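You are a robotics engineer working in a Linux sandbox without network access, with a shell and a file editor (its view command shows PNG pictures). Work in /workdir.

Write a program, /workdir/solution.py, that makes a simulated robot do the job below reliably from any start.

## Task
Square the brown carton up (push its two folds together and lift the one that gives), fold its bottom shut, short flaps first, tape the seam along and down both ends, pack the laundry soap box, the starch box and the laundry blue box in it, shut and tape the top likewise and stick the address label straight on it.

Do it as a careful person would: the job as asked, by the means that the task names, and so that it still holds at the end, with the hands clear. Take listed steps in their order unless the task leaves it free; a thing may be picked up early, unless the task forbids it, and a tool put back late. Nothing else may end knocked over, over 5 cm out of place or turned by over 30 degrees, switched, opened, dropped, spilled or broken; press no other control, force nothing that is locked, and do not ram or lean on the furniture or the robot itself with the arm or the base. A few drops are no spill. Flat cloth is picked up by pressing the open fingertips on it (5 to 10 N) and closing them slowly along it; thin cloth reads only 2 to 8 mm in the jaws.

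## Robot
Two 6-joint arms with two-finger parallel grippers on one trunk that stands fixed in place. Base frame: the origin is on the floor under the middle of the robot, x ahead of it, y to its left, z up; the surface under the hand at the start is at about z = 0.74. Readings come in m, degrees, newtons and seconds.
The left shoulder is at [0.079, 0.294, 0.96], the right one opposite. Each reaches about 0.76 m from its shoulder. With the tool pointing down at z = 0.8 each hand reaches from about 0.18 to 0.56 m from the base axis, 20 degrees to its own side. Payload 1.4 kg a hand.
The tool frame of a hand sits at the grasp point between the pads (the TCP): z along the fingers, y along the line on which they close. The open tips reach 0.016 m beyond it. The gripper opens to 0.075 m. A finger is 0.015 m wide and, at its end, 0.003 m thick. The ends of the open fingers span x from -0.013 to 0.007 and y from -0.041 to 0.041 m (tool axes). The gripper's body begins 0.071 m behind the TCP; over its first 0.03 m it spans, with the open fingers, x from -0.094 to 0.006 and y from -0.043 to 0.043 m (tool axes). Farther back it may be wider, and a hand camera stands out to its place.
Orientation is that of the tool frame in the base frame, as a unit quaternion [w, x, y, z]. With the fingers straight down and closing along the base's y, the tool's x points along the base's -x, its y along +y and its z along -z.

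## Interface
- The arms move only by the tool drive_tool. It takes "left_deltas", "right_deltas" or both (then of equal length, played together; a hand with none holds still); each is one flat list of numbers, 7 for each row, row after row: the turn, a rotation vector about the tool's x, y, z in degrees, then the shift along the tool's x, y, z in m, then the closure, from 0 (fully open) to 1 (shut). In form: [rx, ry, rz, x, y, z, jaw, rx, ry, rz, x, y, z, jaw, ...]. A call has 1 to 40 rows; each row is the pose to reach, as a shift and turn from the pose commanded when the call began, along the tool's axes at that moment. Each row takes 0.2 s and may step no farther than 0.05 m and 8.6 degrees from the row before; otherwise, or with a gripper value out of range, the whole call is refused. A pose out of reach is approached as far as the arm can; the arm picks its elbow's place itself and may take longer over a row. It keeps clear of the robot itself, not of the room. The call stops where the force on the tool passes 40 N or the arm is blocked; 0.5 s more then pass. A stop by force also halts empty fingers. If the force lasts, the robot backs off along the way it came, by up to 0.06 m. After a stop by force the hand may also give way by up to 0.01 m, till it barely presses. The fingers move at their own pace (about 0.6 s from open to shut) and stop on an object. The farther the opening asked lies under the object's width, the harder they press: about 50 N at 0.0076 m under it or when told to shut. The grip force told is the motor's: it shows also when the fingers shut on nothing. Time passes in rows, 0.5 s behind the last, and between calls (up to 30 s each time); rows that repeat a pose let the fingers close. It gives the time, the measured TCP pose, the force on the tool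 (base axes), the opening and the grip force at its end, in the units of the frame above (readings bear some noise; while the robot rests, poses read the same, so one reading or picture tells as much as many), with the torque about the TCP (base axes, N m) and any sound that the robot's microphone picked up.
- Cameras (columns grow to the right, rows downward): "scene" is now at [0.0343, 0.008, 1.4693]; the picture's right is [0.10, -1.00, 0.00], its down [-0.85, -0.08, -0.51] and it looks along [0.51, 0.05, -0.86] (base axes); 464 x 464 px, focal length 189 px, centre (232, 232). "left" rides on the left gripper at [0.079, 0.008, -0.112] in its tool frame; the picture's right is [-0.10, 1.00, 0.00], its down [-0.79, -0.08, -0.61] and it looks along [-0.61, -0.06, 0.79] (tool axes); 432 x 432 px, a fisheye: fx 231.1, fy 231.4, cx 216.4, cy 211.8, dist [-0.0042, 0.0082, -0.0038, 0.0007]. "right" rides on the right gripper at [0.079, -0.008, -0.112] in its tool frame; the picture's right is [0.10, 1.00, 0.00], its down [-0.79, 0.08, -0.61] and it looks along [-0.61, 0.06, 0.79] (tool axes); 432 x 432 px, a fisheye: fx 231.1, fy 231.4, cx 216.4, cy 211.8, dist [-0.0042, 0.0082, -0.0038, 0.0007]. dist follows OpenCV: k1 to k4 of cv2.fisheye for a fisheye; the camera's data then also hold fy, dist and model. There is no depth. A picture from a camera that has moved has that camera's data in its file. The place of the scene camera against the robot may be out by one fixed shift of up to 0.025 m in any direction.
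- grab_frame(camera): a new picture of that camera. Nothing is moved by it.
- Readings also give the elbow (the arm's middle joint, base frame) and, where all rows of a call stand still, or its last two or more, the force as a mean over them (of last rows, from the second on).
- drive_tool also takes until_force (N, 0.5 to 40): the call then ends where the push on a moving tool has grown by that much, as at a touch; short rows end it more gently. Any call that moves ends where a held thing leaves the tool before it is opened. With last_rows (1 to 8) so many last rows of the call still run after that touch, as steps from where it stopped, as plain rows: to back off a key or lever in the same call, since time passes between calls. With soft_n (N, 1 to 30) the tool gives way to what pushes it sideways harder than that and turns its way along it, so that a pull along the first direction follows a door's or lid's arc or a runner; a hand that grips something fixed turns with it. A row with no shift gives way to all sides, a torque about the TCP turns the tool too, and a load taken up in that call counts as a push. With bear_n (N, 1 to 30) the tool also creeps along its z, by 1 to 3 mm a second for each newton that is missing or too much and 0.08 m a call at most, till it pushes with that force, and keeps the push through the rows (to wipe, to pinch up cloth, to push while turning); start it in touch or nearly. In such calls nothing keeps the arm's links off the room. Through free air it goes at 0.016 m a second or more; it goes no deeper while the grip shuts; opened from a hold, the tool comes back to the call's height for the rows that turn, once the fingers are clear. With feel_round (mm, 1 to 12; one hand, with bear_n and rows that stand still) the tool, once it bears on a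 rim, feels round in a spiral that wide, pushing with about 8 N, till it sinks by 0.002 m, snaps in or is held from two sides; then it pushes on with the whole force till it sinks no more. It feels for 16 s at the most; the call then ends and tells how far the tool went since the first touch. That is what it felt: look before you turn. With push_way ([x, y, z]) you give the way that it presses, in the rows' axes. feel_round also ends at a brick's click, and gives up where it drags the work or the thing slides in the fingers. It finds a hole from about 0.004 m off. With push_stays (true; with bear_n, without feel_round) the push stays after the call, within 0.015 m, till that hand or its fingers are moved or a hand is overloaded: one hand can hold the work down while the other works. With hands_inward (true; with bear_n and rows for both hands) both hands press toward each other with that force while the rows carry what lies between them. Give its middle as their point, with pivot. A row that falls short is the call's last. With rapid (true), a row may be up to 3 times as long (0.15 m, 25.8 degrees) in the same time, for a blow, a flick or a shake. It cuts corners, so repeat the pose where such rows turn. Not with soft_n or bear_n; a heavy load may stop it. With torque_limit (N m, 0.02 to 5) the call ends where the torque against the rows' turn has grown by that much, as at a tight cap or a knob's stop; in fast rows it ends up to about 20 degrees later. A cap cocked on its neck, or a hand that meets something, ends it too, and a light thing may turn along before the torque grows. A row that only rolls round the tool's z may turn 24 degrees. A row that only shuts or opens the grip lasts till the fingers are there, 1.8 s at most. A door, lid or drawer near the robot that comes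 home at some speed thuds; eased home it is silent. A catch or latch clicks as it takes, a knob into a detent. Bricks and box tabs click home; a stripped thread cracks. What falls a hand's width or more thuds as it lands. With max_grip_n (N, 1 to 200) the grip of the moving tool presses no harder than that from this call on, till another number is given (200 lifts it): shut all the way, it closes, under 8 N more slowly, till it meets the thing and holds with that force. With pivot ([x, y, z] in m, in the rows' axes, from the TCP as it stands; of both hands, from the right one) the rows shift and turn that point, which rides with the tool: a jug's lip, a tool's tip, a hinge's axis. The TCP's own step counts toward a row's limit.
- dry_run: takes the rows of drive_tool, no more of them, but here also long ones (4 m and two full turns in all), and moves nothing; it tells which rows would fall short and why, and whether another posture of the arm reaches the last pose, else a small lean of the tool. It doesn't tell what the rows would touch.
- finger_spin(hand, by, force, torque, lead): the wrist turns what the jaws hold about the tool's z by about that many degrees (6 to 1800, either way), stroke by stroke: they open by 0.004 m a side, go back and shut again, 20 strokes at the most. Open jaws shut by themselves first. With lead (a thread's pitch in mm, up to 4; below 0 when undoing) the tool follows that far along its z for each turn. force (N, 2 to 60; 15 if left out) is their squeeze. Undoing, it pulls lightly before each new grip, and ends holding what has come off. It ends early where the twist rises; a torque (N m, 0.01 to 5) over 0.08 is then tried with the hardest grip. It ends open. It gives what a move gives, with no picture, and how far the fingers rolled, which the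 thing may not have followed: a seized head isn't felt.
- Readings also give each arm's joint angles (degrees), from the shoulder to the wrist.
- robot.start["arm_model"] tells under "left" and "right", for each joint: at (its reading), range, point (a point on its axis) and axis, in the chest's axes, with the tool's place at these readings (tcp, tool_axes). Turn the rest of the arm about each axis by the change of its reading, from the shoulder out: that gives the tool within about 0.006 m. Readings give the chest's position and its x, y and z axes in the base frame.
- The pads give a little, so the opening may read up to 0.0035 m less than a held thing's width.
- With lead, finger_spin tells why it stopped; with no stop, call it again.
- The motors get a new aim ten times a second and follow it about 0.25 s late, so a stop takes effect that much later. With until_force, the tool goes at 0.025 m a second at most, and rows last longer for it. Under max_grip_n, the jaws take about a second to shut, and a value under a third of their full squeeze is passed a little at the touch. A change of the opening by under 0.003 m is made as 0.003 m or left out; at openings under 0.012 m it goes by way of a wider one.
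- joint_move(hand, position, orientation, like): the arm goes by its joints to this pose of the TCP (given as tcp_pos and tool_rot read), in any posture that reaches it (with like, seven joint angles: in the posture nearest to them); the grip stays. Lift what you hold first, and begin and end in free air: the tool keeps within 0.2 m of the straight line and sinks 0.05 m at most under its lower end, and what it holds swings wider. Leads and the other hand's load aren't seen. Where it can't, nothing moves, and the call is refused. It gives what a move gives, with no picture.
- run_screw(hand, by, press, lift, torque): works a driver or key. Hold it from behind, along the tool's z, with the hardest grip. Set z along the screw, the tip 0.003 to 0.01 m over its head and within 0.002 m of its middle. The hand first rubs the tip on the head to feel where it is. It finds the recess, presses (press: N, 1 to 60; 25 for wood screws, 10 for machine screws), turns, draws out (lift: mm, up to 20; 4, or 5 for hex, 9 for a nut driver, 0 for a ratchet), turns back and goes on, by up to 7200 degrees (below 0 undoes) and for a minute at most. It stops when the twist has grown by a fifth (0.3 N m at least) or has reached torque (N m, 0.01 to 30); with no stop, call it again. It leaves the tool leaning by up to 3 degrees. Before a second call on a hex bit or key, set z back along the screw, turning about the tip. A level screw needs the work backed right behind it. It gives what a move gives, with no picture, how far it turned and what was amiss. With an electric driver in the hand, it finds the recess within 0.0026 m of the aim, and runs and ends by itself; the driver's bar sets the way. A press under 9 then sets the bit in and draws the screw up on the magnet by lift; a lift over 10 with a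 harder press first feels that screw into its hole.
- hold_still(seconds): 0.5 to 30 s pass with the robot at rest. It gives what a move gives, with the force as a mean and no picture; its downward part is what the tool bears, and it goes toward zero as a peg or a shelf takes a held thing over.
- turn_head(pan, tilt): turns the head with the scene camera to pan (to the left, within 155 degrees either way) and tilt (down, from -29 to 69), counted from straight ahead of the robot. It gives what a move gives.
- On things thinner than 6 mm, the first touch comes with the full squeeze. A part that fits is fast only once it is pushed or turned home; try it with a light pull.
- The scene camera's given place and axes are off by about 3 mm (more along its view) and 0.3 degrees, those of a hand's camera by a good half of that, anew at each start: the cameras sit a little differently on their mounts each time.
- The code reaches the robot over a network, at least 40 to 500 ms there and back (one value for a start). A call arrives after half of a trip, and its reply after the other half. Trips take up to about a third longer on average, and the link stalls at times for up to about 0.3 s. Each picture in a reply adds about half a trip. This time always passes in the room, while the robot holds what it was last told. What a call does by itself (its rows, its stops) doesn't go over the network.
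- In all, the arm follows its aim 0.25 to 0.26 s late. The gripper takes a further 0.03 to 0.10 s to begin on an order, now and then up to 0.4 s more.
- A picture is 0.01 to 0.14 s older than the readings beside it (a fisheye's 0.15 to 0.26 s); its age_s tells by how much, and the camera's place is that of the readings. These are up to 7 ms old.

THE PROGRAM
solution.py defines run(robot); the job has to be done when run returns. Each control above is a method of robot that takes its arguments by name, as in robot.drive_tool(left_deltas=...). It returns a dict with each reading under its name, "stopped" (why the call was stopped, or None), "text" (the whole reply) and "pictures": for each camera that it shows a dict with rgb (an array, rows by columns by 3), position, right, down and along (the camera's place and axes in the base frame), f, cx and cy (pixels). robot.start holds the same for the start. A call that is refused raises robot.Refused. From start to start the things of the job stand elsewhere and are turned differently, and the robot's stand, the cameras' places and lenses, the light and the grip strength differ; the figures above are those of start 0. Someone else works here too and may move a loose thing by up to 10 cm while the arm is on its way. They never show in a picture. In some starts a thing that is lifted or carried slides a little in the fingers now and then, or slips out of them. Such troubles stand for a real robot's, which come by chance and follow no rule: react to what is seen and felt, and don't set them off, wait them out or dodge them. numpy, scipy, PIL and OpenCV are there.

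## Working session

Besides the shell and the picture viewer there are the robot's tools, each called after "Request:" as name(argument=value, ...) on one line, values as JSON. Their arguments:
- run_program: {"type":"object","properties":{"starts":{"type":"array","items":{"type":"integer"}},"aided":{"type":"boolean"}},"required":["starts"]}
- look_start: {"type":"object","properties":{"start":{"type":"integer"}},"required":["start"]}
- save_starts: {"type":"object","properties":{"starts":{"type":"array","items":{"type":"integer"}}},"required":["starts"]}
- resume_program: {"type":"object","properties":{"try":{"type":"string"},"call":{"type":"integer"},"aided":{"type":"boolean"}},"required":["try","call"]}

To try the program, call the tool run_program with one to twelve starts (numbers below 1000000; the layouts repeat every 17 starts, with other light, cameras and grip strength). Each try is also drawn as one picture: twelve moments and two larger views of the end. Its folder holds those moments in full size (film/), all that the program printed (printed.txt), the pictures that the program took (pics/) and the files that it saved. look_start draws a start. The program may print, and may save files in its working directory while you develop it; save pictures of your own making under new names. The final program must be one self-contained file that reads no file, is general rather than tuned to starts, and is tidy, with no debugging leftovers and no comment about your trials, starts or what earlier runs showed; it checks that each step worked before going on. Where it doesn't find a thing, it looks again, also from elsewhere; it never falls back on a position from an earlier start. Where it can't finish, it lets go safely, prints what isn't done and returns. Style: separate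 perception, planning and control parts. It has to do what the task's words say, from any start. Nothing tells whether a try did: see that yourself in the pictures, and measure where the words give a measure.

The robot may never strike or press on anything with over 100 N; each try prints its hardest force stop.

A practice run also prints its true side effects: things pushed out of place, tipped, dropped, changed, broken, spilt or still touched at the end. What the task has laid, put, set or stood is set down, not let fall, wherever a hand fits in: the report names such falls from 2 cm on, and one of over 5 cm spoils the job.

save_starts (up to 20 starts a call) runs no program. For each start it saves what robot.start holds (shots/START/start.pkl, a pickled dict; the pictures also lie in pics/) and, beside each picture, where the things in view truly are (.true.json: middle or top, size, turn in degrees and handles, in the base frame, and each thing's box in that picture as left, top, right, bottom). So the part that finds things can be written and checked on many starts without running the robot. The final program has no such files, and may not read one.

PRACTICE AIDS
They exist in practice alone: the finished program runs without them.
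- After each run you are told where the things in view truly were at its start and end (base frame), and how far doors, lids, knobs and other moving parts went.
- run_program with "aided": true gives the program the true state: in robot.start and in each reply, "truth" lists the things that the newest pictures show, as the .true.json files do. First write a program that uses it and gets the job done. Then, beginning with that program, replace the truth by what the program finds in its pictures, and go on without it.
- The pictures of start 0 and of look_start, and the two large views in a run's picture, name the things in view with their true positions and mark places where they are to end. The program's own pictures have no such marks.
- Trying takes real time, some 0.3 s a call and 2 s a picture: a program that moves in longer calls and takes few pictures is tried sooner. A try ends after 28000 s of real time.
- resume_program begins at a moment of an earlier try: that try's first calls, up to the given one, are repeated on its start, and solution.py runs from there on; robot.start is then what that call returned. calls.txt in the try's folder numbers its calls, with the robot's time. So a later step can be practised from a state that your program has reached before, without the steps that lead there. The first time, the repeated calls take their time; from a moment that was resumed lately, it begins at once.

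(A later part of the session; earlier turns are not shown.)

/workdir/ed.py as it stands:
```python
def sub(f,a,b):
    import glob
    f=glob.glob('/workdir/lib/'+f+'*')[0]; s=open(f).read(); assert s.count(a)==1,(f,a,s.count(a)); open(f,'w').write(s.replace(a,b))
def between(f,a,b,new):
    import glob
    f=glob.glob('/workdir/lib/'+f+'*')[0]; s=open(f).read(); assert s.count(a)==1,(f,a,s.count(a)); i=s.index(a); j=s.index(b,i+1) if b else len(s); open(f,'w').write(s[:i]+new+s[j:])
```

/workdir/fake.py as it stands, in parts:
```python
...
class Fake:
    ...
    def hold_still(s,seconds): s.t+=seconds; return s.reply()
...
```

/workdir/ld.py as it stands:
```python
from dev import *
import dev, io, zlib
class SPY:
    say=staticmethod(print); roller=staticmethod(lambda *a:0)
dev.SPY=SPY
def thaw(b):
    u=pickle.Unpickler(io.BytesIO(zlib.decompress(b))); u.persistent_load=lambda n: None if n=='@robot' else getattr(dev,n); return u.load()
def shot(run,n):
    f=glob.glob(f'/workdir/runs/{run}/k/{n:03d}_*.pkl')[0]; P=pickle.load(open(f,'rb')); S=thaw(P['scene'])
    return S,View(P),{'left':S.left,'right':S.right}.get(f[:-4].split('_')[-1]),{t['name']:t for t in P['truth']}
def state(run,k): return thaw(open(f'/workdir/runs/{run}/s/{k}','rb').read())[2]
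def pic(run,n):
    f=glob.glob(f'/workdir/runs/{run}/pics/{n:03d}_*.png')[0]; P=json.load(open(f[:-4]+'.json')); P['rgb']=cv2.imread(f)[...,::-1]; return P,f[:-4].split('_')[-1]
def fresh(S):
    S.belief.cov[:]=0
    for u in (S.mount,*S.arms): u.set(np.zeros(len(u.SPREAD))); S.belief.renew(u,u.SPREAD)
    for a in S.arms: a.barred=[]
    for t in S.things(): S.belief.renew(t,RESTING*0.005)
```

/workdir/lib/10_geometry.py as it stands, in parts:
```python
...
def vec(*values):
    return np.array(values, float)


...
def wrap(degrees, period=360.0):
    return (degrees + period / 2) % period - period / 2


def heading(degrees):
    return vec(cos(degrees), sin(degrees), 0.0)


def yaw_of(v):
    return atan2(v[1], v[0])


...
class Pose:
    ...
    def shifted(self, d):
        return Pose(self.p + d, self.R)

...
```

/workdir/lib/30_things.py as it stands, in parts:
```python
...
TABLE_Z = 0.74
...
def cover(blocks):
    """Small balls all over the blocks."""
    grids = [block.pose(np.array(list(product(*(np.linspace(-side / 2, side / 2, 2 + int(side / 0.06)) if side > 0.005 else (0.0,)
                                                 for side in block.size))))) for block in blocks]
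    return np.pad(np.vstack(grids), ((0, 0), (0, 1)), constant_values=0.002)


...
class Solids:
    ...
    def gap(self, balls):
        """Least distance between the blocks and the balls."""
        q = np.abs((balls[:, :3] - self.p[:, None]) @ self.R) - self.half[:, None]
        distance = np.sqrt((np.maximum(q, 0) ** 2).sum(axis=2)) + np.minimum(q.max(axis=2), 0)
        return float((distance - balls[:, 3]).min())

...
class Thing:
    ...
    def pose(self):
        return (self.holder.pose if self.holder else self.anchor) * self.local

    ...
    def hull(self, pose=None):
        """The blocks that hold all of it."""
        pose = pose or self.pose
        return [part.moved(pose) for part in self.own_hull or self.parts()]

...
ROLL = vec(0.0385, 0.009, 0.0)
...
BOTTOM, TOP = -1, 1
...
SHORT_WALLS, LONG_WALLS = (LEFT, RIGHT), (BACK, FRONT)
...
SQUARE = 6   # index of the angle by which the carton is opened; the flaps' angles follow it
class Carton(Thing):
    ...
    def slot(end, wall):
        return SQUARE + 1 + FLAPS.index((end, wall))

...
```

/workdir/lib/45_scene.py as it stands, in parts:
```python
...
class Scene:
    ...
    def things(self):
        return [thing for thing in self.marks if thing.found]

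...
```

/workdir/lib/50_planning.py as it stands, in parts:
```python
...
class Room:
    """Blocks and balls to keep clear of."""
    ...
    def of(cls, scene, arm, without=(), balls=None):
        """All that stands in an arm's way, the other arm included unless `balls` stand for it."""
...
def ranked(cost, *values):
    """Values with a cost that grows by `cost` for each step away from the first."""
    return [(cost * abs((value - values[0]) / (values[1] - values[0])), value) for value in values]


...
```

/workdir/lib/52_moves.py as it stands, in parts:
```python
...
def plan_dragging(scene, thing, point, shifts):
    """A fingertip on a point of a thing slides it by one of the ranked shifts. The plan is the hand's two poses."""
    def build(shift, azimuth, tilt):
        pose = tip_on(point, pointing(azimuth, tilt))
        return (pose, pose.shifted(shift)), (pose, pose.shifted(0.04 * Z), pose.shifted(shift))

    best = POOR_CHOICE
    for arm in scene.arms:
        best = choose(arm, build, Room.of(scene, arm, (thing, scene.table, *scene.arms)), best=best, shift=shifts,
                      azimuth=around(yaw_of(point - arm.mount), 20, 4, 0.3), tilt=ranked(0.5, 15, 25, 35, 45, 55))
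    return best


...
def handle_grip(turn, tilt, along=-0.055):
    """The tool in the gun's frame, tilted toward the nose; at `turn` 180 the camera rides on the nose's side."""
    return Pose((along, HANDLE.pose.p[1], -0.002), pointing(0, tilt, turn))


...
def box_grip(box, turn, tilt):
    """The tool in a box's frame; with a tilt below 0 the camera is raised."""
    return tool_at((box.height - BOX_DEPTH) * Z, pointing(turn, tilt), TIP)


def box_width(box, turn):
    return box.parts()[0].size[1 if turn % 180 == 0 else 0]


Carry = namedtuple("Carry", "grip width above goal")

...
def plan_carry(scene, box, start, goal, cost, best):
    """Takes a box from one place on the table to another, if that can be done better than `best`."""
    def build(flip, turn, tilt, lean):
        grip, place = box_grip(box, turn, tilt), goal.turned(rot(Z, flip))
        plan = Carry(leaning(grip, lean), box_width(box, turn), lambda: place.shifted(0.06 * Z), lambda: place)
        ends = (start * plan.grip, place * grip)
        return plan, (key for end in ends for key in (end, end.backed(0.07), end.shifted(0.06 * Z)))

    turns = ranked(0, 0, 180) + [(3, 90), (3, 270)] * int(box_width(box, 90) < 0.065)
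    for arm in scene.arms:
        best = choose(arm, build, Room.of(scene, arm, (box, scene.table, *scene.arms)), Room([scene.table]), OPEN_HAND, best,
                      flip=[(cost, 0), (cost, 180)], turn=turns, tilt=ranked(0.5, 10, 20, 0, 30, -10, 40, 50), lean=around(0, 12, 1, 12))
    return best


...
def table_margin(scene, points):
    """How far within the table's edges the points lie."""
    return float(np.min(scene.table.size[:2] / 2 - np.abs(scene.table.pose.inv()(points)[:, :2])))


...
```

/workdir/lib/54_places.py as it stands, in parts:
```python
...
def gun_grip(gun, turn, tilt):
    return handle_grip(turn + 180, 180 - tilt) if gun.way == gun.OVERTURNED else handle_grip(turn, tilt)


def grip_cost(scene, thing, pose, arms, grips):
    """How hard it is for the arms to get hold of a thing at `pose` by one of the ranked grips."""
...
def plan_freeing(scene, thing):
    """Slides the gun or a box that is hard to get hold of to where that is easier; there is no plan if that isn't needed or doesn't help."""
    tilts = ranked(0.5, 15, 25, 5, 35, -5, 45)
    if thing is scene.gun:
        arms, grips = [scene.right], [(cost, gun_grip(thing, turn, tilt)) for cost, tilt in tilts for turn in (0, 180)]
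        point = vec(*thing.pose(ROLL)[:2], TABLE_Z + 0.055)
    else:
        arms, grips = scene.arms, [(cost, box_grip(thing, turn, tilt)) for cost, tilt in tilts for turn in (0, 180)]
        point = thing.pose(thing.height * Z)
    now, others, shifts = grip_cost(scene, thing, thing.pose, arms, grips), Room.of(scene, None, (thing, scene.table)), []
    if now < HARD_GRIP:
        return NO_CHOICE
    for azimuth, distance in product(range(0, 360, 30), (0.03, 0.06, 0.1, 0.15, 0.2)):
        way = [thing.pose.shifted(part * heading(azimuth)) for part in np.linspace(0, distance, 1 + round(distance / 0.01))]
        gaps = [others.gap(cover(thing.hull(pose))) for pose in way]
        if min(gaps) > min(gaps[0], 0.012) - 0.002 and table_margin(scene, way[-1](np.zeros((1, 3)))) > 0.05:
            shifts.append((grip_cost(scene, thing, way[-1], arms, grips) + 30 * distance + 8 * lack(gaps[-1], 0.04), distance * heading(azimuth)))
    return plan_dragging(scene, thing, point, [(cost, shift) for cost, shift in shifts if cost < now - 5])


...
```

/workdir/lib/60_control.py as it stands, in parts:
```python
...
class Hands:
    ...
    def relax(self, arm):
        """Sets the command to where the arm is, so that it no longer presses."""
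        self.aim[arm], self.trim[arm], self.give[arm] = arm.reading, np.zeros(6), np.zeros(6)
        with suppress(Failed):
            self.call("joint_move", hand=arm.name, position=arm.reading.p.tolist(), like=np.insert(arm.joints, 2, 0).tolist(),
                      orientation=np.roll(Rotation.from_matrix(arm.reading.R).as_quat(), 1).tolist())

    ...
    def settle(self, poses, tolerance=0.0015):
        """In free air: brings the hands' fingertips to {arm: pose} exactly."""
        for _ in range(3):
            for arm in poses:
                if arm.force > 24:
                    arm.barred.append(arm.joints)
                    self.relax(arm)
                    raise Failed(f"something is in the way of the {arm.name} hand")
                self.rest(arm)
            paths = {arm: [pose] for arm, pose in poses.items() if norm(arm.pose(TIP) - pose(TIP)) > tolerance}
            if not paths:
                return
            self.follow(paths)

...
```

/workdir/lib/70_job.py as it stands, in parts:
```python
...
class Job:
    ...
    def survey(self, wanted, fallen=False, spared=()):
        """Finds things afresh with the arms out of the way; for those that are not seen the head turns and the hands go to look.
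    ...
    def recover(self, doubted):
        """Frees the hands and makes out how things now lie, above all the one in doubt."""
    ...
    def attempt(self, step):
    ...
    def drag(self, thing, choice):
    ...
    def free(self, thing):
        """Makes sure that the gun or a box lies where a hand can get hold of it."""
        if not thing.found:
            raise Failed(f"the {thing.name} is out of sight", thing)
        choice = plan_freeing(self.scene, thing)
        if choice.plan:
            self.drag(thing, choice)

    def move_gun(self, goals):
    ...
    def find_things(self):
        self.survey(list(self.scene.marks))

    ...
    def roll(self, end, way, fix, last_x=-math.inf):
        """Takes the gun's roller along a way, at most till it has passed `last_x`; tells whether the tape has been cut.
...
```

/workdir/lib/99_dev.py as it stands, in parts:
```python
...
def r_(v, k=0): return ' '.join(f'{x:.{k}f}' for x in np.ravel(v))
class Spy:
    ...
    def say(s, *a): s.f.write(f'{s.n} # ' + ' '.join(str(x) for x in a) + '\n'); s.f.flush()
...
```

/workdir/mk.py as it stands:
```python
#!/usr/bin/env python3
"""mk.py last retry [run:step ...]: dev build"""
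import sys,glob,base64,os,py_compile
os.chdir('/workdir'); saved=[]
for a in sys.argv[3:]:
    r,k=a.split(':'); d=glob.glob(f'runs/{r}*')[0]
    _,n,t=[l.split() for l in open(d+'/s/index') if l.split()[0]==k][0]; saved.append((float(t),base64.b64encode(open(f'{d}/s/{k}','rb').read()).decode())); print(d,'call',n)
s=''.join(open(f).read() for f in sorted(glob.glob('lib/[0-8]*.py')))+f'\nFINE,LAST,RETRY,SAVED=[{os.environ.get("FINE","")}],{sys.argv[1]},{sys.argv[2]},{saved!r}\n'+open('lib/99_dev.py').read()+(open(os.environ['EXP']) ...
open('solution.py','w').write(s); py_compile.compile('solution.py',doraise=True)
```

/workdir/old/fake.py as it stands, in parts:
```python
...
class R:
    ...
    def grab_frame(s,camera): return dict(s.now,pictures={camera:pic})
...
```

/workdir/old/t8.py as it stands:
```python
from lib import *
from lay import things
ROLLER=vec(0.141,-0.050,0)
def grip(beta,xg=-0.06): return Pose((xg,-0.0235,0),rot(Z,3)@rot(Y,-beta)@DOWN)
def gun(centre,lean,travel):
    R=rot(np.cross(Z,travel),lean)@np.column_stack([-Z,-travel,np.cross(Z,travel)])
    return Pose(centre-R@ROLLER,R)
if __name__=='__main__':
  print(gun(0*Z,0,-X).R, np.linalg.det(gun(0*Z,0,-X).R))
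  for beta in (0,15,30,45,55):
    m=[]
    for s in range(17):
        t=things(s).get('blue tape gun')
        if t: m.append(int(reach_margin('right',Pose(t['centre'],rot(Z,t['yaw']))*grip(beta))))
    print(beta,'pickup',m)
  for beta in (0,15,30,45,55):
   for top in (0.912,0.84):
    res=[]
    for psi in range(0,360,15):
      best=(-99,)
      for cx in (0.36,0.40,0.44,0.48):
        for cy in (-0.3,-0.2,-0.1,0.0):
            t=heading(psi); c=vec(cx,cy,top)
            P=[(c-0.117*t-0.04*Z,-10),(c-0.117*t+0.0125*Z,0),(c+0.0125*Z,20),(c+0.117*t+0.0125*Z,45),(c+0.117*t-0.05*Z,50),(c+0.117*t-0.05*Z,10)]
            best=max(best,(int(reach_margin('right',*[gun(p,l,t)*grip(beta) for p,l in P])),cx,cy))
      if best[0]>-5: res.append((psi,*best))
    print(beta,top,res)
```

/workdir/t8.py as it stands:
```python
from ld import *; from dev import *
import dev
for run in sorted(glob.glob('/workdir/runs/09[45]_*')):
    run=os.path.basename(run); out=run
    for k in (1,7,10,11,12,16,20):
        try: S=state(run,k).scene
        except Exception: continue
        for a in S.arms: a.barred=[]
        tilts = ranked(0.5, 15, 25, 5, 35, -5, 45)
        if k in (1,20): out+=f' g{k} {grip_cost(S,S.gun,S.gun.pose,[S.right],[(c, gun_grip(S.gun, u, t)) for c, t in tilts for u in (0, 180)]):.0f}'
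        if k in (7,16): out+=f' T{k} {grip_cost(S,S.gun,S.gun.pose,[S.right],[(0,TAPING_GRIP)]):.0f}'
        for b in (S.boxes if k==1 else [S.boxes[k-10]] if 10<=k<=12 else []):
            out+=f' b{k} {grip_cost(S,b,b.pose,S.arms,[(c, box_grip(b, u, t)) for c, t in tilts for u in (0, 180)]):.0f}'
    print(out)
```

```bash
cd /workdir; sed -i 's/        for a in S.arms: a.barred=\[\]/        for a in S.arms: a.barred=[]\n        S.gun.way=getattr(S.gun,"way",0)/' t8.py; OMP_NUM_THREADS=1 python3 t8.py
```

```text
094_start16 g1 1 b1 0 b1 1 b1 2 T7 0
094_start18 g1 0 b1 0 b1 0 b1 0 T7 0 b10 0 b11 0 b12 0 T16 0
094_start19 g1 1 b1 0 b1 0 b1 45 T7 0 b10 0 b11 0 b12 45 T16 0 g20 0
094_start23 g1 0 b1 0 b1 26 b1 0 T7 0 b10 0 b11 25 b12 0 T16 0 g20 0
094_start25 g1 0 b1 0 b1 0 b1 0 T7 0 b10 0 b11 0 b12 0 T16 0 g20 0
094_start26 g1 0 b1 0 b1 0 b1 3
094_start27 g1 0 b1 4 b1 0 b1 1
094_start30 g1 0 b1 0 b1 0 b1 0 T7 0 b10 0 b11 0 b12 0 T16 0 g20 0
095_start16 g1 1 b1 0 b1 1 b1 3 T7 0 b10 4 b11 21 b12 2 T16 0 g20 0
095_start18 g1 0 b1 0 b1 0 b1 0 T7 0 b10 0 b11 0 b12 0 T16 0 g20 0
095_start21 g1 0 b1 0 b1 0 b1 13 T7 0 b10 0 b11 1 b12 0 T16 0 g20 0
095_start22 g1 0 b1 17 b1 2 b1 23 T7 0 b10 17 b11 2 b12 0 T16 0 g20 0
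095_start26 g1 0 b1 0 b1 0 b1 3 T7 0 b10 0 b11 0 b12 3 T16 0 g20 0
095_start27 g1 0 b1 5 b1 0 b1 1 T7 0 b10 4 b11 1 b12 1 T16 0 g20 0
095_start29 g1 0 b1 0 b1 0 b1 0
095_start31 g1 0 b1 0 b1 0 b1 0 T7 0 b10 0 b11 0 b12 0 T16 0 g20 0
```

```bash
cd /workdir; cat > e_.py <<'EOF'
from ed import *
sub('52','''Carry = namedtuple(''','''def box_turns(box):
    return ranked(0, 0, 180) + [(3, 90), (3, 270)] * int(box_width(box, 90) < 0.065)


Carry = namedtuple(''')
sub('52','''    turns = ranked(0, 0, 180) + [(3, 90), (3, 270)] * int(box_width(box, 90) < 0.065)
''','')
sub('52','turn=turns,','turn=box_turns(box),')
sub('54','[(cost, box_grip(thing, turn, tilt)) for cost, tilt in tilts for turn in (0, 180)]','[(cost + more, box_grip(thing, turn, tilt)) for cost, tilt in tilts for more, turn in box_turns(thing)]')
EOF
python3 e_.py
cat > t8.py <<'EOF'
from ld import *; from dev import *
import dev
for run,k,i in (('094_start19',12,2),('094_start23',11,1),('095_start16',11,1),('095_start22',10,0),('095_start22',1,2)):
    S=state(run,k).scene
    for a in S.arms: a.barred=[]
    S.gun.way=0; b=S.boxes[i]; tilts = ranked(0.5, 15, 25, 5, 35, -5, 45); t=time.time()
    c=plan_freeing(S,b); t=time.time()-t
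    print(run,b.name,b.pose.p,round(yaw_of(b.pose.x)),'gap',round(Room.of(S,None,(b,S.table)).gap(cover(b.hull())),3),'cost',grip_cost(S,b,b.pose,S.arms,[(c+m, box_grip(b, u, t)) for c, t in tilts for m,u in box_turns(b)]),'|',c.cost,c.arm and c.arm.name,c.values,round(t,1))
    os.system(f"grep -h 'plan_handing_on\|plan_clearing' runs/{run}/log.txt | cut -c1-120")
EOF
OMP_NUM_THREADS=1 python3 t8.py
```

```text
5 # plan_clearing left c2.1 flip=0 turn=0 tilt=20 lean=0 (0s)
250 # plan_handing_on left c15.3 flip=180 turn=0 tilt=10 lean=0 (5s)
285 # plan_handing_on left c9.8 flip=180 turn=0 tilt=20 lean=0 (6s)
322 # plan_handing_on left c20.4 flip=180 turn=270 tilt=50 lean=0 (7s)
9 # plan_clearing left c0.8 flip=0 turn=0 tilt=10 lean=0 (1s)
275 # plan_handing_on left c21.3 flip=180 turn=0 tilt=50 lean=12 (22s)
311 # plan_handing_on left c10.8 flip=180 turn=0 tilt=10 lean=0 (7s)
274 # plan_handing_on right c17.8 flip=0 turn=0 tilt=50 lean=0 (5s)
309 # plan_handing_on left c19.3 flip=180 turn=0 tilt=40 lean=-12 (12s)
348 # plan_handing_on left c29.9 flip=180 turn=0 tilt=50 lean=0 (6s)
262 # plan_handing_on right c26.5 flip=0 turn=180 tilt=30 lean=0 (15s)
302 # plan_handing_on left c3.1 flip=180 turn=0 tilt=40 lean=0 (4s)
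339 # plan_handing_on left c15.2 flip=180 turn=0 tilt=10 lean=0 (6s)
262 # plan_handing_on right c26.5 flip=0 turn=180 tilt=30 lean=0 (15s)
302 # plan_handing_on left c3.1 flip=180 turn=0 tilt=40 lean=0 (4s)
339 # plan_handing_on left c15.2 flip=180 turn=0 tilt=10 lean=0 (6s)
094_start19 laundry blue box [0.654 0.047 0.757] 52 gap 0.057 cost 4.5 | 45.0 None None 0.0
094_start23 starch box [0.47  0.063 0.758] -72 gap 0.041 cost 24.81842845718669 | 2.2681449225805177 left {'shift': array([-0.052,  0.03 ,  0.   ]), 'azimuth': -50.039317073005336, 'tilt': 15} 0.3
095_start16 starch box [ 0.594 -0.018  0.758] -37 gap 0.044 cost 20.920480200227797 | 45.0 None None 0.0
095_start22 laundry soap box [0.337 0.103 0.755] -89 gap 0.017 cost 16.768888930939337 | 45.0 None None 0.0
095_start22 laundry blue box [0.407 0.121 0.757] -80 gap 0.016 cost 3.0 | 45.0 None None 0.0/workdir/t8.py:9: SyntaxWarning: invalid escape sequence '\|'
  os.system(f"grep -h 'plan_handing_on\|plan_clearing' runs/{run}/log.txt | cut -c1-120")
```

```bash
cd /workdir; cat > exp/x40.py <<'EOF'

_run = run
class Restarted:
    def __init__(s, robot):
        s.r, s.Refused = robot, robot.Refused
        s.start = dict(robot.hold_still(seconds=0.5)); s.start['pictures'] = {c: robot.grab_frame(camera=c)['pictures'][c] for c in ('scene', 'left', 'right')}
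    def __getattr__(s, n): return getattr(s.r, n)
def run(robot):
    _run(Restarted(robot) if robot.start['time_s'] > 1 else robot)
def experiment(job):
    sc = job.scene
    if SPY.start['time_s'] > 1:
        for a in sc.arms: job.hands.relax(a)
        sc.carton.values[SQUARE] = 89
        for w in range(4): sc.carton.values[sc.carton.slot(BOTTOM, w)] = 85 if w in SHORT_WALLS else 45
        job.survey(list(sc.marks), fallen=True)
        SPY.say([(t.name, t.pose.p) for t in sc.things()], sc.gun.way)
        job.attempt(job.ready_gun)
        return
    job.find_things()
    for thing in (sc.gun, *sc.boxes):
        for az in (180, 60):
            point = vec(*thing.pose(ROLL)[:2], TABLE_Z + 0.055) if thing is sc.gun else thing.pose(thing.height * Z)
            others = Room.of(sc, None, (thing, sc.table))
            shifts = [(abs(wrap(a - az)) / 30, 0.06 * heading(a)) for a in range(0, 360, 30) if others.gap(cover(thing.hull(thing.pose.shifted(0.06 * heading(a))))) > 0.02 and table_margin(sc, (thing.pose.p + 0.06 * heading(a))[None]) > 0.07]
            c = plan_dragging(sc, thing, point, shifts)
            if not c.plan: continue
            before = thing.pose
            try: job.drag(thing, c)
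            except Failed as e:
                SPY.say('MISHAP', e); job.recover(thing)
            SPY.say('DRAG', thing.name, c.arm.name, c.values['tilt'], r_(1000 * c.values['shift']), 'got', r_(1000 * (thing.pose.p - before.p)), 'turn', r_(thing.pose.gap(before)[1]))
EOF
EXP=exp/x40.py ./mk.py 30 1
```

```text
(no output)
```

Request:
resume_program(try="097_start40", call=228, aided=true)

```text
start 40: the program ran to its end; ended at 628 s after 64 calls; force stops 0; side effects: none; picture: runs/098_start40/film.png
truly, at the start (base frame, m): laundry soap box middle [0.31, -0.007, 0.755], turned -36.0 degrees; brown carton inside top [0.486, -0.144, 0.813], turned -125.0 degrees; starch box middle [0.46, 0.056, 0.758], turned -74.0 degrees; laundry blue box middle [0.33, 0.202, 0.757], turned 34.0 degrees; address label middle [0.566, 0.073, 0.815], turned -90.0 degrees; brown carton back bottom flap middle [0.372, -0.235, 0.751], turned to 0.0 degrees (shut 90.0, open 0.0); brown carton right bottom flap middle [0.358, -0.262, 0.744], turned to -0.0 degrees (shut 90.0, open 0.0); brown carton back wall middle [0.441, -0.283, 0.751], turned to 178.0 degrees (shut 90.0, open 0.0); brown carton front bottom flap middle [0.452, -0.12, 0.742], turned to 0.0 degrees (shut 90.0, open 0.0); brown carton left bottom flap middle [0.472, -0.098, 0.748], turned to 0.0 degrees (shut 90.0, open 0.0); brown carton left wall middle [0.538, -0.143, 0.748], turned to 2.0 degrees (shut 90.0, open 0.0); brown carton back top flap middle [0.51, -0.331, 0.751], turned to 0.0 degrees (shut 90.0, open 0.0); brown carton left top flap middle [0.603, -0.189, 0.748], turned to 0.0 degrees (shut 90.0, open 0.0)
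truly, at the end (base frame, m): brown carton middle [0.465, -0.086, 0.859], turned 126.0 degrees; laundry soap box middle [0.293, 0.072, 0.755], turned -100.0 degrees; brown carton inside top [0.407, -0.128, 0.901], turned 126.0 degrees; starch box middle [0.46, 0.056, 0.758], turned -74.0 degrees; laundry blue box middle [0.33, 0.202, 0.757], turned 34.0 degrees; address label middle [0.566, 0.073, 0.815], turned -90.0 degrees; blue tape gun middle [0.344, -0.564, 0.769], turned 31.0 degrees; brown carton left wall middle [0.466, -0.208, 0.859], turned to 87.2 degrees (shut 90.0, open 0.0); brown carton left top flap middle [0.466, -0.208, 0.779], turned to 0.0 degrees (shut 90.0, open 0.0); brown carton back wall middle [0.346, -0.166, 0.859], turned to 92.8 degrees (shut 90.0, open 0.0)
truly, parts that move: brown carton back bottom flap turns from 90 (shut) to 0 (open) degrees: 0 at the start, -18.6 to 90.3 on the way, 52.4 at the end; brown carton right bottom flap turns from 90 (shut) to 0 (open) degrees: -0 at the start, -1.2 to 141.2 on the way, 88.7 at the end; brown carton back wall turns from 90 (shut) to 0 (open) degrees: 178 at the start, 45 to 178 on the way, 92.8 at the end; brown carton front bottom flap turns from 90 (shut) to 0 (open) degrees: 0 at the start, -1.5 to 90.3 on the way, 53 at the end; brown carton left bottom flap turns from 90 (shut) to 0 (open) degrees: 0 at the start, 0 to 140.5 on the way, 88.7 at the end; brown carton left wall turns from 90 (shut) to 0 (open) degrees: 2 at the start, 2 to 135 on the way, 87.2 at the end; brown carton back top flap turns from 90 (shut) to 0 (open) degrees: 0 at the start, -0.3 to 1.9 on the way, -0.2 at the end; brown carton left top flap turns from 90 (shut) to 0 (open) degrees: 0 at the start,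 0 to 0 on the way, 0 at the end
Mishap: something is in the way of the right hand
Mishap: can't make out how the carton lies
Mishap: can't make out how the carton lies
```

Request:
run_program(starts=[16,19], aided=true)

```text
start 16: the program ran to its end; ended at 147 s after 67 calls; force stops 0; side effects: none; picture: runs/099_start16/film.png
truly, at the start (base frame, m): brown carton middle [0.504, -0.197, 0.742], turned -83.0 degrees; laundry soap box middle [0.443, 0.046, 0.755], turned 3.0 degrees; brown carton inside top [0.462, -0.202, 0.813], turned -83.0 degrees; starch box middle [0.579, -0.018, 0.758], turned 142.0 degrees; laundry blue box middle [0.678, 0.075, 0.757], turned 169.0 degrees; address label middle [0.7, -0.056, 0.815], turned -102.0 degrees; brown carton left bottom flap middle [0.421, -0.177, 0.748], turned to 0.0 degrees (shut 90.0, open 0.0); brown carton front bottom flap middle [0.421, -0.208, 0.742], turned to 0.0 degrees (shut 90.0, open 0.0); brown carton left wall middle [0.5, -0.167, 0.748], turned to 2.0 degrees (shut 90.0, open 0.0); brown carton back bottom flap middle [0.438, -0.346, 0.751], turned to 0.0 degrees (shut 90.0, open 0.0); brown carton back wall middle [0.522, -0.336, 0.751], turned to 178.0 degrees (shut 90.0, open 0.0); brown carton left top flap middle [0.58, -0.157, 0.748], turned to 0.0 degrees (shut 90.0, open 0.0); brown carton front top flap middle [0.587, -0.187, 0.742], turned to 0.0 degrees (shut 90.0, open 0.0)
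truly, at the end (base frame, m): laundry soap box middle [0.505, 0.13, 0.755], turned 3.0 degrees; brown carton inside top [0.462, -0.202, 0.813], turned -83.0 degrees; starch box middle [0.571, 0.032, 0.758], turned 143.0 degrees; laundry blue box middle [0.688, 0.082, 0.757], turned 169.0 degrees; address label middle [0.7, -0.056, 0.815], turned -102.0 degrees; brown carton right bottom flap middle [0.446, -0.376, 0.744], turned to -0.0 degrees (shut 90.0, open 0.0)
truly, parts that move: brown carton left bottom flap turns from 90 (shut) to 0 (open) degrees: 0 at the start, 0 to 0 on the way, 0 at the end; brown carton front bottom flap turns from 90 (shut) to 0 (open) degrees: 0 at the start, 0 to 0 on the way, 0 at the end; brown carton left wall turns from 90 (shut) to 0 (open) degrees: 2 at the start, 2 to 2 on the way, 2 at the end; brown carton back bottom flap turns from 90 (shut) to 0 (open) degrees: 0 at the start, 0 to 0 on the way, 0 at the end; brown carton back wall turns from 90 (shut) to 0 (open) degrees: 178 at the start, 178 to 178 on the way, 178 at the end; brown carton left top flap turns from 90 (shut) to 0 (open) degrees: 0 at the start, 0 to 0 on the way, 0 at the end; brown carton front top flap turns from 90 (shut) to 0 (open) degrees: 0 at the start, 0 to 0 on the way, 0 at the end; brown carton back top flap turns from 90 (shut) to 0 (open) degrees: 0 at the start, 0 to 0 on the way, 0 at the end

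start 19: the program ran to its end; ended at 160 s after 74 calls; force stops 0; side effects: none; picture: runs/099_start19/film.png
truly, at the start (base frame, m): laundry soap box middle [0.445, 0.152, 0.755], turned 131.0 degrees; brown carton inside top [0.41, -0.292, 0.813], turned -93.0 degrees; starch box middle [0.403, -0.06, 0.758], turned -54.0 degrees; laundry blue box middle [0.668, 0.045, 0.757], turned 52.0 degrees; address label middle [0.546, -0.097, 0.815], turned -78.0 degrees; brown carton front bottom flap middle [0.368, -0.29, 0.742], turned to 0.0 degrees (shut 90.0, open 0.0); brown carton left bottom flap middle [0.374, -0.26, 0.748], turned to 0.0 degrees (shut 90.0, open 0.0); brown carton back bottom flap middle [0.362, -0.429, 0.751], turned to 0.0 degrees (shut 90.0, open 0.0); brown carton left wall middle [0.454, -0.263, 0.748], turned to 2.0 degrees (shut 90.0, open 0.0); brown carton back wall middle [0.445, -0.433, 0.751], turned to 178.0 degrees (shut 90.0, open 0.0); brown carton left top flap middle [0.533, -0.267, 0.748], turned to 0.0 degrees (shut 90.0, open 0.0); brown carton front top flap middle [0.536, -0.298, 0.742], turned to 0.0 degrees (shut 90.0, open 0.0); brown carton back top flap middle [0.529, -0.437, 0.751], turned to 0.0 degrees (shut 90.0, open 0.0); label feeder middle [0.571, -0.091, 0.777], turned -78.0 degrees
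truly, at the end (base frame, m): brown carton middle [0.452, -0.294, 0.742], turned -93.0 degrees; laundry soap box middle [0.458, 0.224, 0.755], turned 131.0 degrees; brown carton inside top [0.41, -0.292, 0.813], turned -93.0 degrees; starch box middle [0.437, 0.015, 0.758], turned -53.0 degrees; laundry blue box middle [0.641, 0.049, 0.761], turned 73.0 degrees; address label middle [0.546, -0.097, 0.815], turned -78.0 degrees; brown carton back bottom flap middle [0.362, -0.429, 0.751], turned to 0.0 degrees (shut 90.0, open 0.0); brown carton back wall middle [0.445, -0.433, 0.751], turned to 178.0 degrees (shut 90.0, open 0.0); brown carton front bottom flap middle [0.368, -0.29, 0.742], turned to 0.0 degrees (shut 90.0, open 0.0); brown carton left bottom flap middle [0.374, -0.26, 0.748], turned to 0.0 degrees (shut 90.0, open 0.0)
truly, parts that move: brown carton front bottom flap turns from 90 (shut) to 0 (open) degrees: 0 at the start, 0 to 0 on the way, 0 at the end; brown carton left bottom flap turns from 90 (shut) to 0 (open) degrees: 0 at the start, 0 to 0 on the way, 0 at the end; brown carton back bottom flap turns from 90 (shut) to 0 (open) degrees: 0 at the start, 0 to 0 on the way, 0 at the end; brown carton left wall turns from 90 (shut) to 0 (open) degrees: 2 at the start, 2 to 2 on the way, 2 at the end; brown carton back wall turns from 90 (shut) to 0 (open) degrees: 178 at the start, 178 to 178 on the way, 178 at the end; brown carton left top flap turns from 90 (shut) to 0 (open) degrees: 0 at the start, 0 to 0 on the way, 0 at the end; brown carton front top flap turns from 90 (shut) to 0 (open) degrees: 0 at the start, 0 to 0 on the way, 0 at the end; brown carton back top flap turns from 90 (shut) to 0 (open) degrees: 0 at the start, 0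 to 0 on the way, 0 at the end
```

```bash
cd /workdir; grep -h 'DRAG\|MISHAP\|FAILED' runs/099_start*/log.txt | cut -c1-170; echo; grep -v '^[0-9]* t[0-9]* \(turn_\|hold_\)' runs/098_start40/log.txt | cut -c1-170 | head -70
```

```text
12 # DRAG tape gun right 45 -60 0 0 got 2 -3 0 turn 0
19 # DRAG tape gun right 45 30 52 0 got 6 3 0 turn 1
26 # DRAG laundry soap box left 15 30 52 0 got 30 44 -0 turn 3
34 # DRAG laundry soap box left 15 30 52 0 got 32 42 -0 turn 0
41 # DRAG starch box right 35 -60 0 0 got -49 3 -0 turn 1
48 # DRAG starch box left 35 30 52 0 got 39 47 -0 turn 1
57 # DRAG laundry blue box left 45 -52 30 0 got 1 -1 -0 turn 1
67 # DRAG laundry blue box left 45 0 60 0 got 7 9 -0 turn 3
14 # DRAG tape gun right 35 -60 0 0 got -48 -6 0 turn 0
21 # DRAG tape gun right 35 52 30 0 got 68 27 0 turn 1
28 # DRAG laundry soap box left 15 -30 52 0 got -15 36 -0 turn 3
35 # DRAG laundry soap box left 15 30 52 0 got 29 37 -0 turn 3
42 # DRAG starch box left 15 0 60 0 got 6 41 -0 turn 4
49 # DRAG starch box left 15 30 52 0 got 30 38 -0 turn 0
59 # MISHAP the laundry blue box is not where it should be
67 # DRAG laundry blue box left 45 -60 0 0 got -25 6 1 turn 22
74 # DRAG laundry blue box left 45 30 52 0 got 4 -0 1 turn 1

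1 t496 joint hand=left position=[0.1107, 0.5317, 0.997] like=[-76.44835413666169, 1.2797460359445836, 0.0, 99.30384308751522, 78.93806050989423, 88.05289421563066, -14.02
2 t497 joint hand=right position=[0.1143, -0.5131, 0.9991] like=[-74.04902693015805, -4.333958297526593, 0.0, 103.99016532191301, 77.8140222328699, 88.32364484744953, -14
4 look scene carton 89/0.78 A 87 85 45 85 45 0 0 0 0
5 # [('leaflet', array([ 0.796, -0.387,  0.875])), ('tape gun', array([ 0.678, -0.435,  0.769])), ('carton', array([ 0.419, -0.146,  0.86 ])), ('label feeder', array([0.6
5 # plan_freeing right c8.1 azimuth=-9.2 tilt=35 (0s)
6 t508 drive R16 R[0.654 -0.399 0.855 F -4 1 1 o0.0] 
7 look right leaflet 126/0.90 [-10 -18 2] gun 197/0.67 [10 -18 0] A 87 85 45 85 45 0 0 0 0
8 t510 drive R4 R[0.642 -0.383 0.822 F 5 -1 -1 o0.0] 
9 t512 drive R2 R[0.642 -0.383 0.827 F 2 0 -1 o0.0] 
10 t520 drive R37 R[0.440 -0.385 0.814 F 4 1 15 o0.0] 
11 t522 drive R9 R[0.444 -0.385 0.868 F -0 -0 -2 o0.0] 
12 t525 drive R11 R[0.111 -0.521 1.001 F 0 -1 -1 o0.0] 
13 look scene carton 87/0.78 A 87 85 45 85 45 0 0 0 0
13 # plan_gun_move right c9.5 turn=0 tilt=-15 lean=0 (0s)
14 t531 drive R21 R[0.509 -0.458 0.836 F -3 1 0 o50.0] 
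15 look right gun 119/0.68 [6 -19 -0] A 87 85 45 85 45 0 0 0 0
16 t532 drive R3 R[0.511 -0.461 0.802 F 0 0 2 o50.0] 
17 look right gun 94/0.82 [5 -20 -0] carton 10/0.93 A 87 85 45 85 45 0 0 0 0
18 t534 drive R2 R[0.511 -0.465 0.797 F -0 0 0 o50.0] 
19 t535 drive R3 R[0.512 -0.481 0.780 F -4 0 16 o50.0] 
20 t536 drive R2 R[0.511 -0.480 0.778 F -2 0 25 o50.3] 
21 t537 joint hand=right position=[0.5115, -0.4801, 0.7779] like=[-11.563351164392103, 49.37227832616509, 0.0, 87.00884027243552, 36.11685987691473, 106.37848997438309, -
21 # MISHAP something is in the way of the right hand
23 t544 drive R21 R[0.108 -0.522 0.998 F 0 -2 0 o50.0] 
24 look scene carton 89/0.75 A 87 85 45 85 45 0 0 0 0
24 # plan_view right c0.2 azimuth=180 elevation=75 distance=0.34 roll=-90 aside=-22 (0s)
25 t548 drive R13 R[0.346 -0.182 1.064 F 3 0 2 o0.0] 
26 look right carton 114/0.73 [11 -12 0] A 87 85 45 85 45 0 0 0 0
26 look right gun 33/0.29 [16 -15 -0] carton 217/0.11 [10 -13 -1] starch 34/0.43 [9 -14 0] A 87 9 -1 3 2 0 0 0 0
26 # MISHAP can't make out how the carton lies
28 t556 drive R14 R[0.116 -0.516 1.001 F 1 -1 1 o0.0] 
29 look scene gun 59/0.46 [16 -15 -0] A 87 9 -1 3 2 0 0 0 0
31 look scene carton 77/0.40 [-17 -53 -117] A 92 9 -1 2 2 0 0 0 0
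32 # plan_view left c0.0 azimuth=180 elevation=60 distance=0.34 roll=0 aside=-22 (0s)
33 t570 drive L31 L[0.300 -0.141 0.974 F 1 2 1 o0.0] 
34 look left carton 169/0.31 [-19 -46 -117] A 86 9 -1 2 2 0 0 0 0
34 # MISHAP can't make out how the carton lies
36 t583 drive L31 L[0.115 0.527 0.995 F -0 -1 -1 o0.0] 
37 look scene  A 86 9 -1 2 2 0 0 0 0
39 look scene carton 52/0.51 [57 -143 -110] A 2 9 -1 2 1 0 0 0 0
40 # plan_view right c0.1 azimuth=180 elevation=60 distance=0.34 roll=45 aside=-22 (0s)
41 t594 drive R25 R[0.378 -0.182 0.986 F 1 1 -1 o0.0] 
42 look right carton 90/0.65 [38 8 -117] A 49 9 -1 2 1 0 0 0 0
43 t602 drive R25 R[0.111 -0.520 0.998 F 0 -2 1 o0.0] 
43 # plan_freeing None c45.0  (0s)
43 # plan_gun_move right c3.5 turn=0 tilt=5 lean=0 (0s)
44 t608 drive R20 R[0.488 -0.490 0.836 F -1 1 0 o50.7] 
45 look right gun 129/0.69 [-1 -22 0] carton 17/0.05 [38 8 -117] A 49 9 -1 2 1 0 0 0 0
46 t610 drive R3 R[0.488 -0.486 0.804 F -0 0 2 o50.7] 
47 look right gun 124/0.69 [-1 -20 0] A 49 9 -1 2 1 0 0 0 0
48 t611 drive R2 R[0.488 -0.484 0.798 F -2 0 1 o50.7] 
49 t613 drive R3 R[0.489 -0.480 0.768 F 0 -1 1 o50.7] 
50 t614 drive R1 max_grip_n=200 R[0.488 -0.480 0.766 F 1 -1 2 o21.8] 
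51 t616 drive R5 R[0.489 -0.481 0.828 F 2 -1 -5 o21.8] 
52 look right gun 60/0.73 [-1 -20 3] A 49 9 -1 2 1 0 0 0 0
53 t619 drive R9 R[0.299 -0.617 0.815 F 0 0 -5 o21.8] 
54 look right gun 59/0.73 [-3 -16 3] carton 54/0.15 [38 8 -117] feeder 28/0.00 starch 22/0.00 [6 -17 -0] blue 13/0.11 [8 -16 0] A 49 9 -1 2 1 0 0 0 0
55 t621 drive R4 R[0.300 -0.615 0.782 F -0 0 -4 o21.8] 
56 t622 drive R2 R[0.300 -0.616 0.777 F -2 2 -4 o21.8] 
57 t625 drive R18 until_force=8 R[0.300 -0.618 0.768 F 1 0 -0 o21.8]  !! stopped in row 11 (right hand): the force on the tool changed by as much as was asked; the comman
58 t626 drive R1 max_grip_n=200 R[0.300 -0.618 0.768 F 0 0 0 o46.6] 
59 t628 drive R4 R[0.293 -0.619 0.834 F 0 0 -2 o46.6] 
60 look right gun 117/0.71 [-4 -16 0] carton 60/0.14 [38 8 -117] feeder 26/0.01 starch 22/0.00 [6 -17 -0] blue 13/0.14 [8 -16 -0] A 49 9 -1 2 1 0 0 0 0
```

```bash
cd /workdir; grep -v '^[0-9]* t[0-9]* \(turn_\|hold_\)' runs/099_start16/log.txt | cut -c1-150 | sed -n '4,24p;62,84p' | sed 's/ A 2.*//'; 
```

```text
5 # plan_dragging right c1.5 azimuth=-26.5 tilt=45 (0s)
6 t12 drive R14 R[0.632 -0.582 0.855 F -4 2 0 o0.0] T0,0,?,0
7 look right gun 139/0.65 [13 3 0]
8 t14 drive R4 R[0.622 -0.585 0.817 F -0 0 1 o0.0] T0,0,0,0
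9 t19 drive R21 R[0.511 -0.571 0.758 F 3 -2 -2 o0.0] 
10 t22 drive R10 R[0.565 -0.590 0.852 F 0 1 -2 o0.0] 
11 t25 drive R13 R[0.115 -0.520 0.999 F 1 -1 1 o0.0] 
12 look scene carton 55/0.90 [13 3 0]
12 # DRAG tape gun right 45 -60 0 0 got 2 -3 0 turn 0
12 # plan_dragging right c1.5 azimuth=-26.7 tilt=45 (0s)
13 t29 drive R14 R[0.626 -0.591 0.848 F -0 0 0 o0.0] 
14 look right gun 148/0.66 [9 2 0]
15 t30 drive R4 R[0.629 -0.591 0.818 F -0 -0 1 o0.0] 
16 t35 drive R20 R[0.637 -0.506 0.767 F -1 0 -0 o0.0] 
17 t37 drive R9 R[0.659 -0.537 0.852 F 0 -0 -2 o0.0] 
18 t41 drive R15 R[0.114 -0.519 0.997 F 0 -1 -0 o0.0] 
19 look scene carton 55/0.90 [14 5 -0]
19 # DRAG tape gun right 45 30 52 0 got 6 3 0 turn 1
19 # plan_dragging left c4.0 azimuth=-32.3 tilt=15 (0s)
20 t46 drive L17 L[0.448 0.051 0.830 F -3 1 2 o0.0] 
21 look left carton 99/0.91 [14 3 0] soap 72/0.63 [15 3 -0]
50 t113 joint hand=left position=[0.668, 0.0734, 0.8242] like=[20.689563533328883, 67.99583582241658, 0.0, 42.6415079382064, 25.83042392945937, 91.020
51 t114 drive L2 L[0.674 0.075 0.829 F -8 3 1 o0.0] 
52 look left carton 26/0.92 [12 2 1] starch 35/0.69 [13 4 -0] blue 64/0.88 [14 5 -1]
53 t116 drive L3 L[0.672 0.079 0.798 F -6 2 1 o0.0] 
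54 t120 drive L17 L[0.590 0.123 0.755 F 4 -2 -1 o0.0] 
55 t122 drive L8 L[0.623 0.109 0.834 F 1 0 -1 o0.0] 
56 t126 drive L19 L[0.117 0.517 0.998 F 1 2 0 o0.0] 
57 look scene carton 54/0.90 [11 3 1]
57 # DRAG laundry blue box left 45 -52 30 0 got 1 -1 -0 turn 1
57 # plan_dragging left c7.1 azimuth=-19.2 tilt=45 (0s)
58 t132 drive L21 L[0.679 0.077 0.828 F -5 2 1 o0.0] 
58 # resync left [ 0.1 -2.   4.1 -2.3  0.3  0.5]
59 t132 joint hand=left position=[0.6795, 0.0766, 0.8284] like=[19.980874281681768, 72.92557198818021, 0.0, 31.927577174516202, 31.52412330032817, 90.
60 t133 drive L2 L[0.675 0.077 0.824 F 6 -1 -0 o0.0] 
61 look left carton 22/0.91 [11 3 1] starch 36/0.69 [11 5 -0] blue 64/0.87 [13 4 -1]
62 t135 drive L3 L[0.678 0.076 0.805 F -1 0 2 o0.0] 
63 t136 drive L2 L[0.677 0.075 0.798 F -8 3 0 o0.0] 
64 t140 drive L17 L[0.655 0.152 0.757 F -3 1 -0 o0.0] 
65 t142 drive L8 L[0.678 0.136 0.834 F 3 -1 -1 o0.0] 
66 t147 drive L20 L[0.121 0.519 1.003 F 1 2 1 o0.0] 
67 look scene carton 54/0.88 [11 4 1]
67 # DRAG laundry blue box left 45 0 60 0 got 7 9 -0 turn 3
```

```bash
cd /workdir; cat > e_.py <<'EOF'
from ed import *
sub('52','tilt=ranked(0.5, 15, 25, 35, 45, 55))\n    return best','tilt=ranked(0.5, 15, 25, 35))\n    return best')
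sub('54','''    return handle_grip(turn + 180, 180 - tilt) if gun.way == gun.OVERTURNED else handle_grip(turn, tilt)
''','''    """At `turn` 0 the camera rides on the handle's side, and the fingers' backs have to clear the roll."""
    along = -0.055 - 0.0007 * max(0, 10 - tilt) * (turn == 0)
    return handle_grip(turn + 180, 180 - tilt, along) if gun.way == gun.OVERTURNED else handle_grip(turn, tilt, along)
''')
sub('70','''        choice = plan_freeing(self.scene, thing)
        if choice.plan:
            self.drag(thing, choice)
''','''        for _ in range(3):
            choice = plan_freeing(self.scene, thing)
            if choice.plan is None:
                break
            self.drag(thing, choice)
''')
EOF
python3 e_.py; (OMP_NUM_THREADS=1 python3 fake.py 6 | tail -3 &  OMP_NUM_THREADS=1 python3 fake.py 5 | tail -3; wait) | cut -c1-200; ./mk.py 30 1
```

```text
The label covers 100% of its size on the carton and is 0.0 degrees off straight.
5 sim 1163 calls 358 real 46 
The label covers 100% of its size on the carton and is 0.0 degrees off straight.
6 sim 1116 calls 345 real 54 
```

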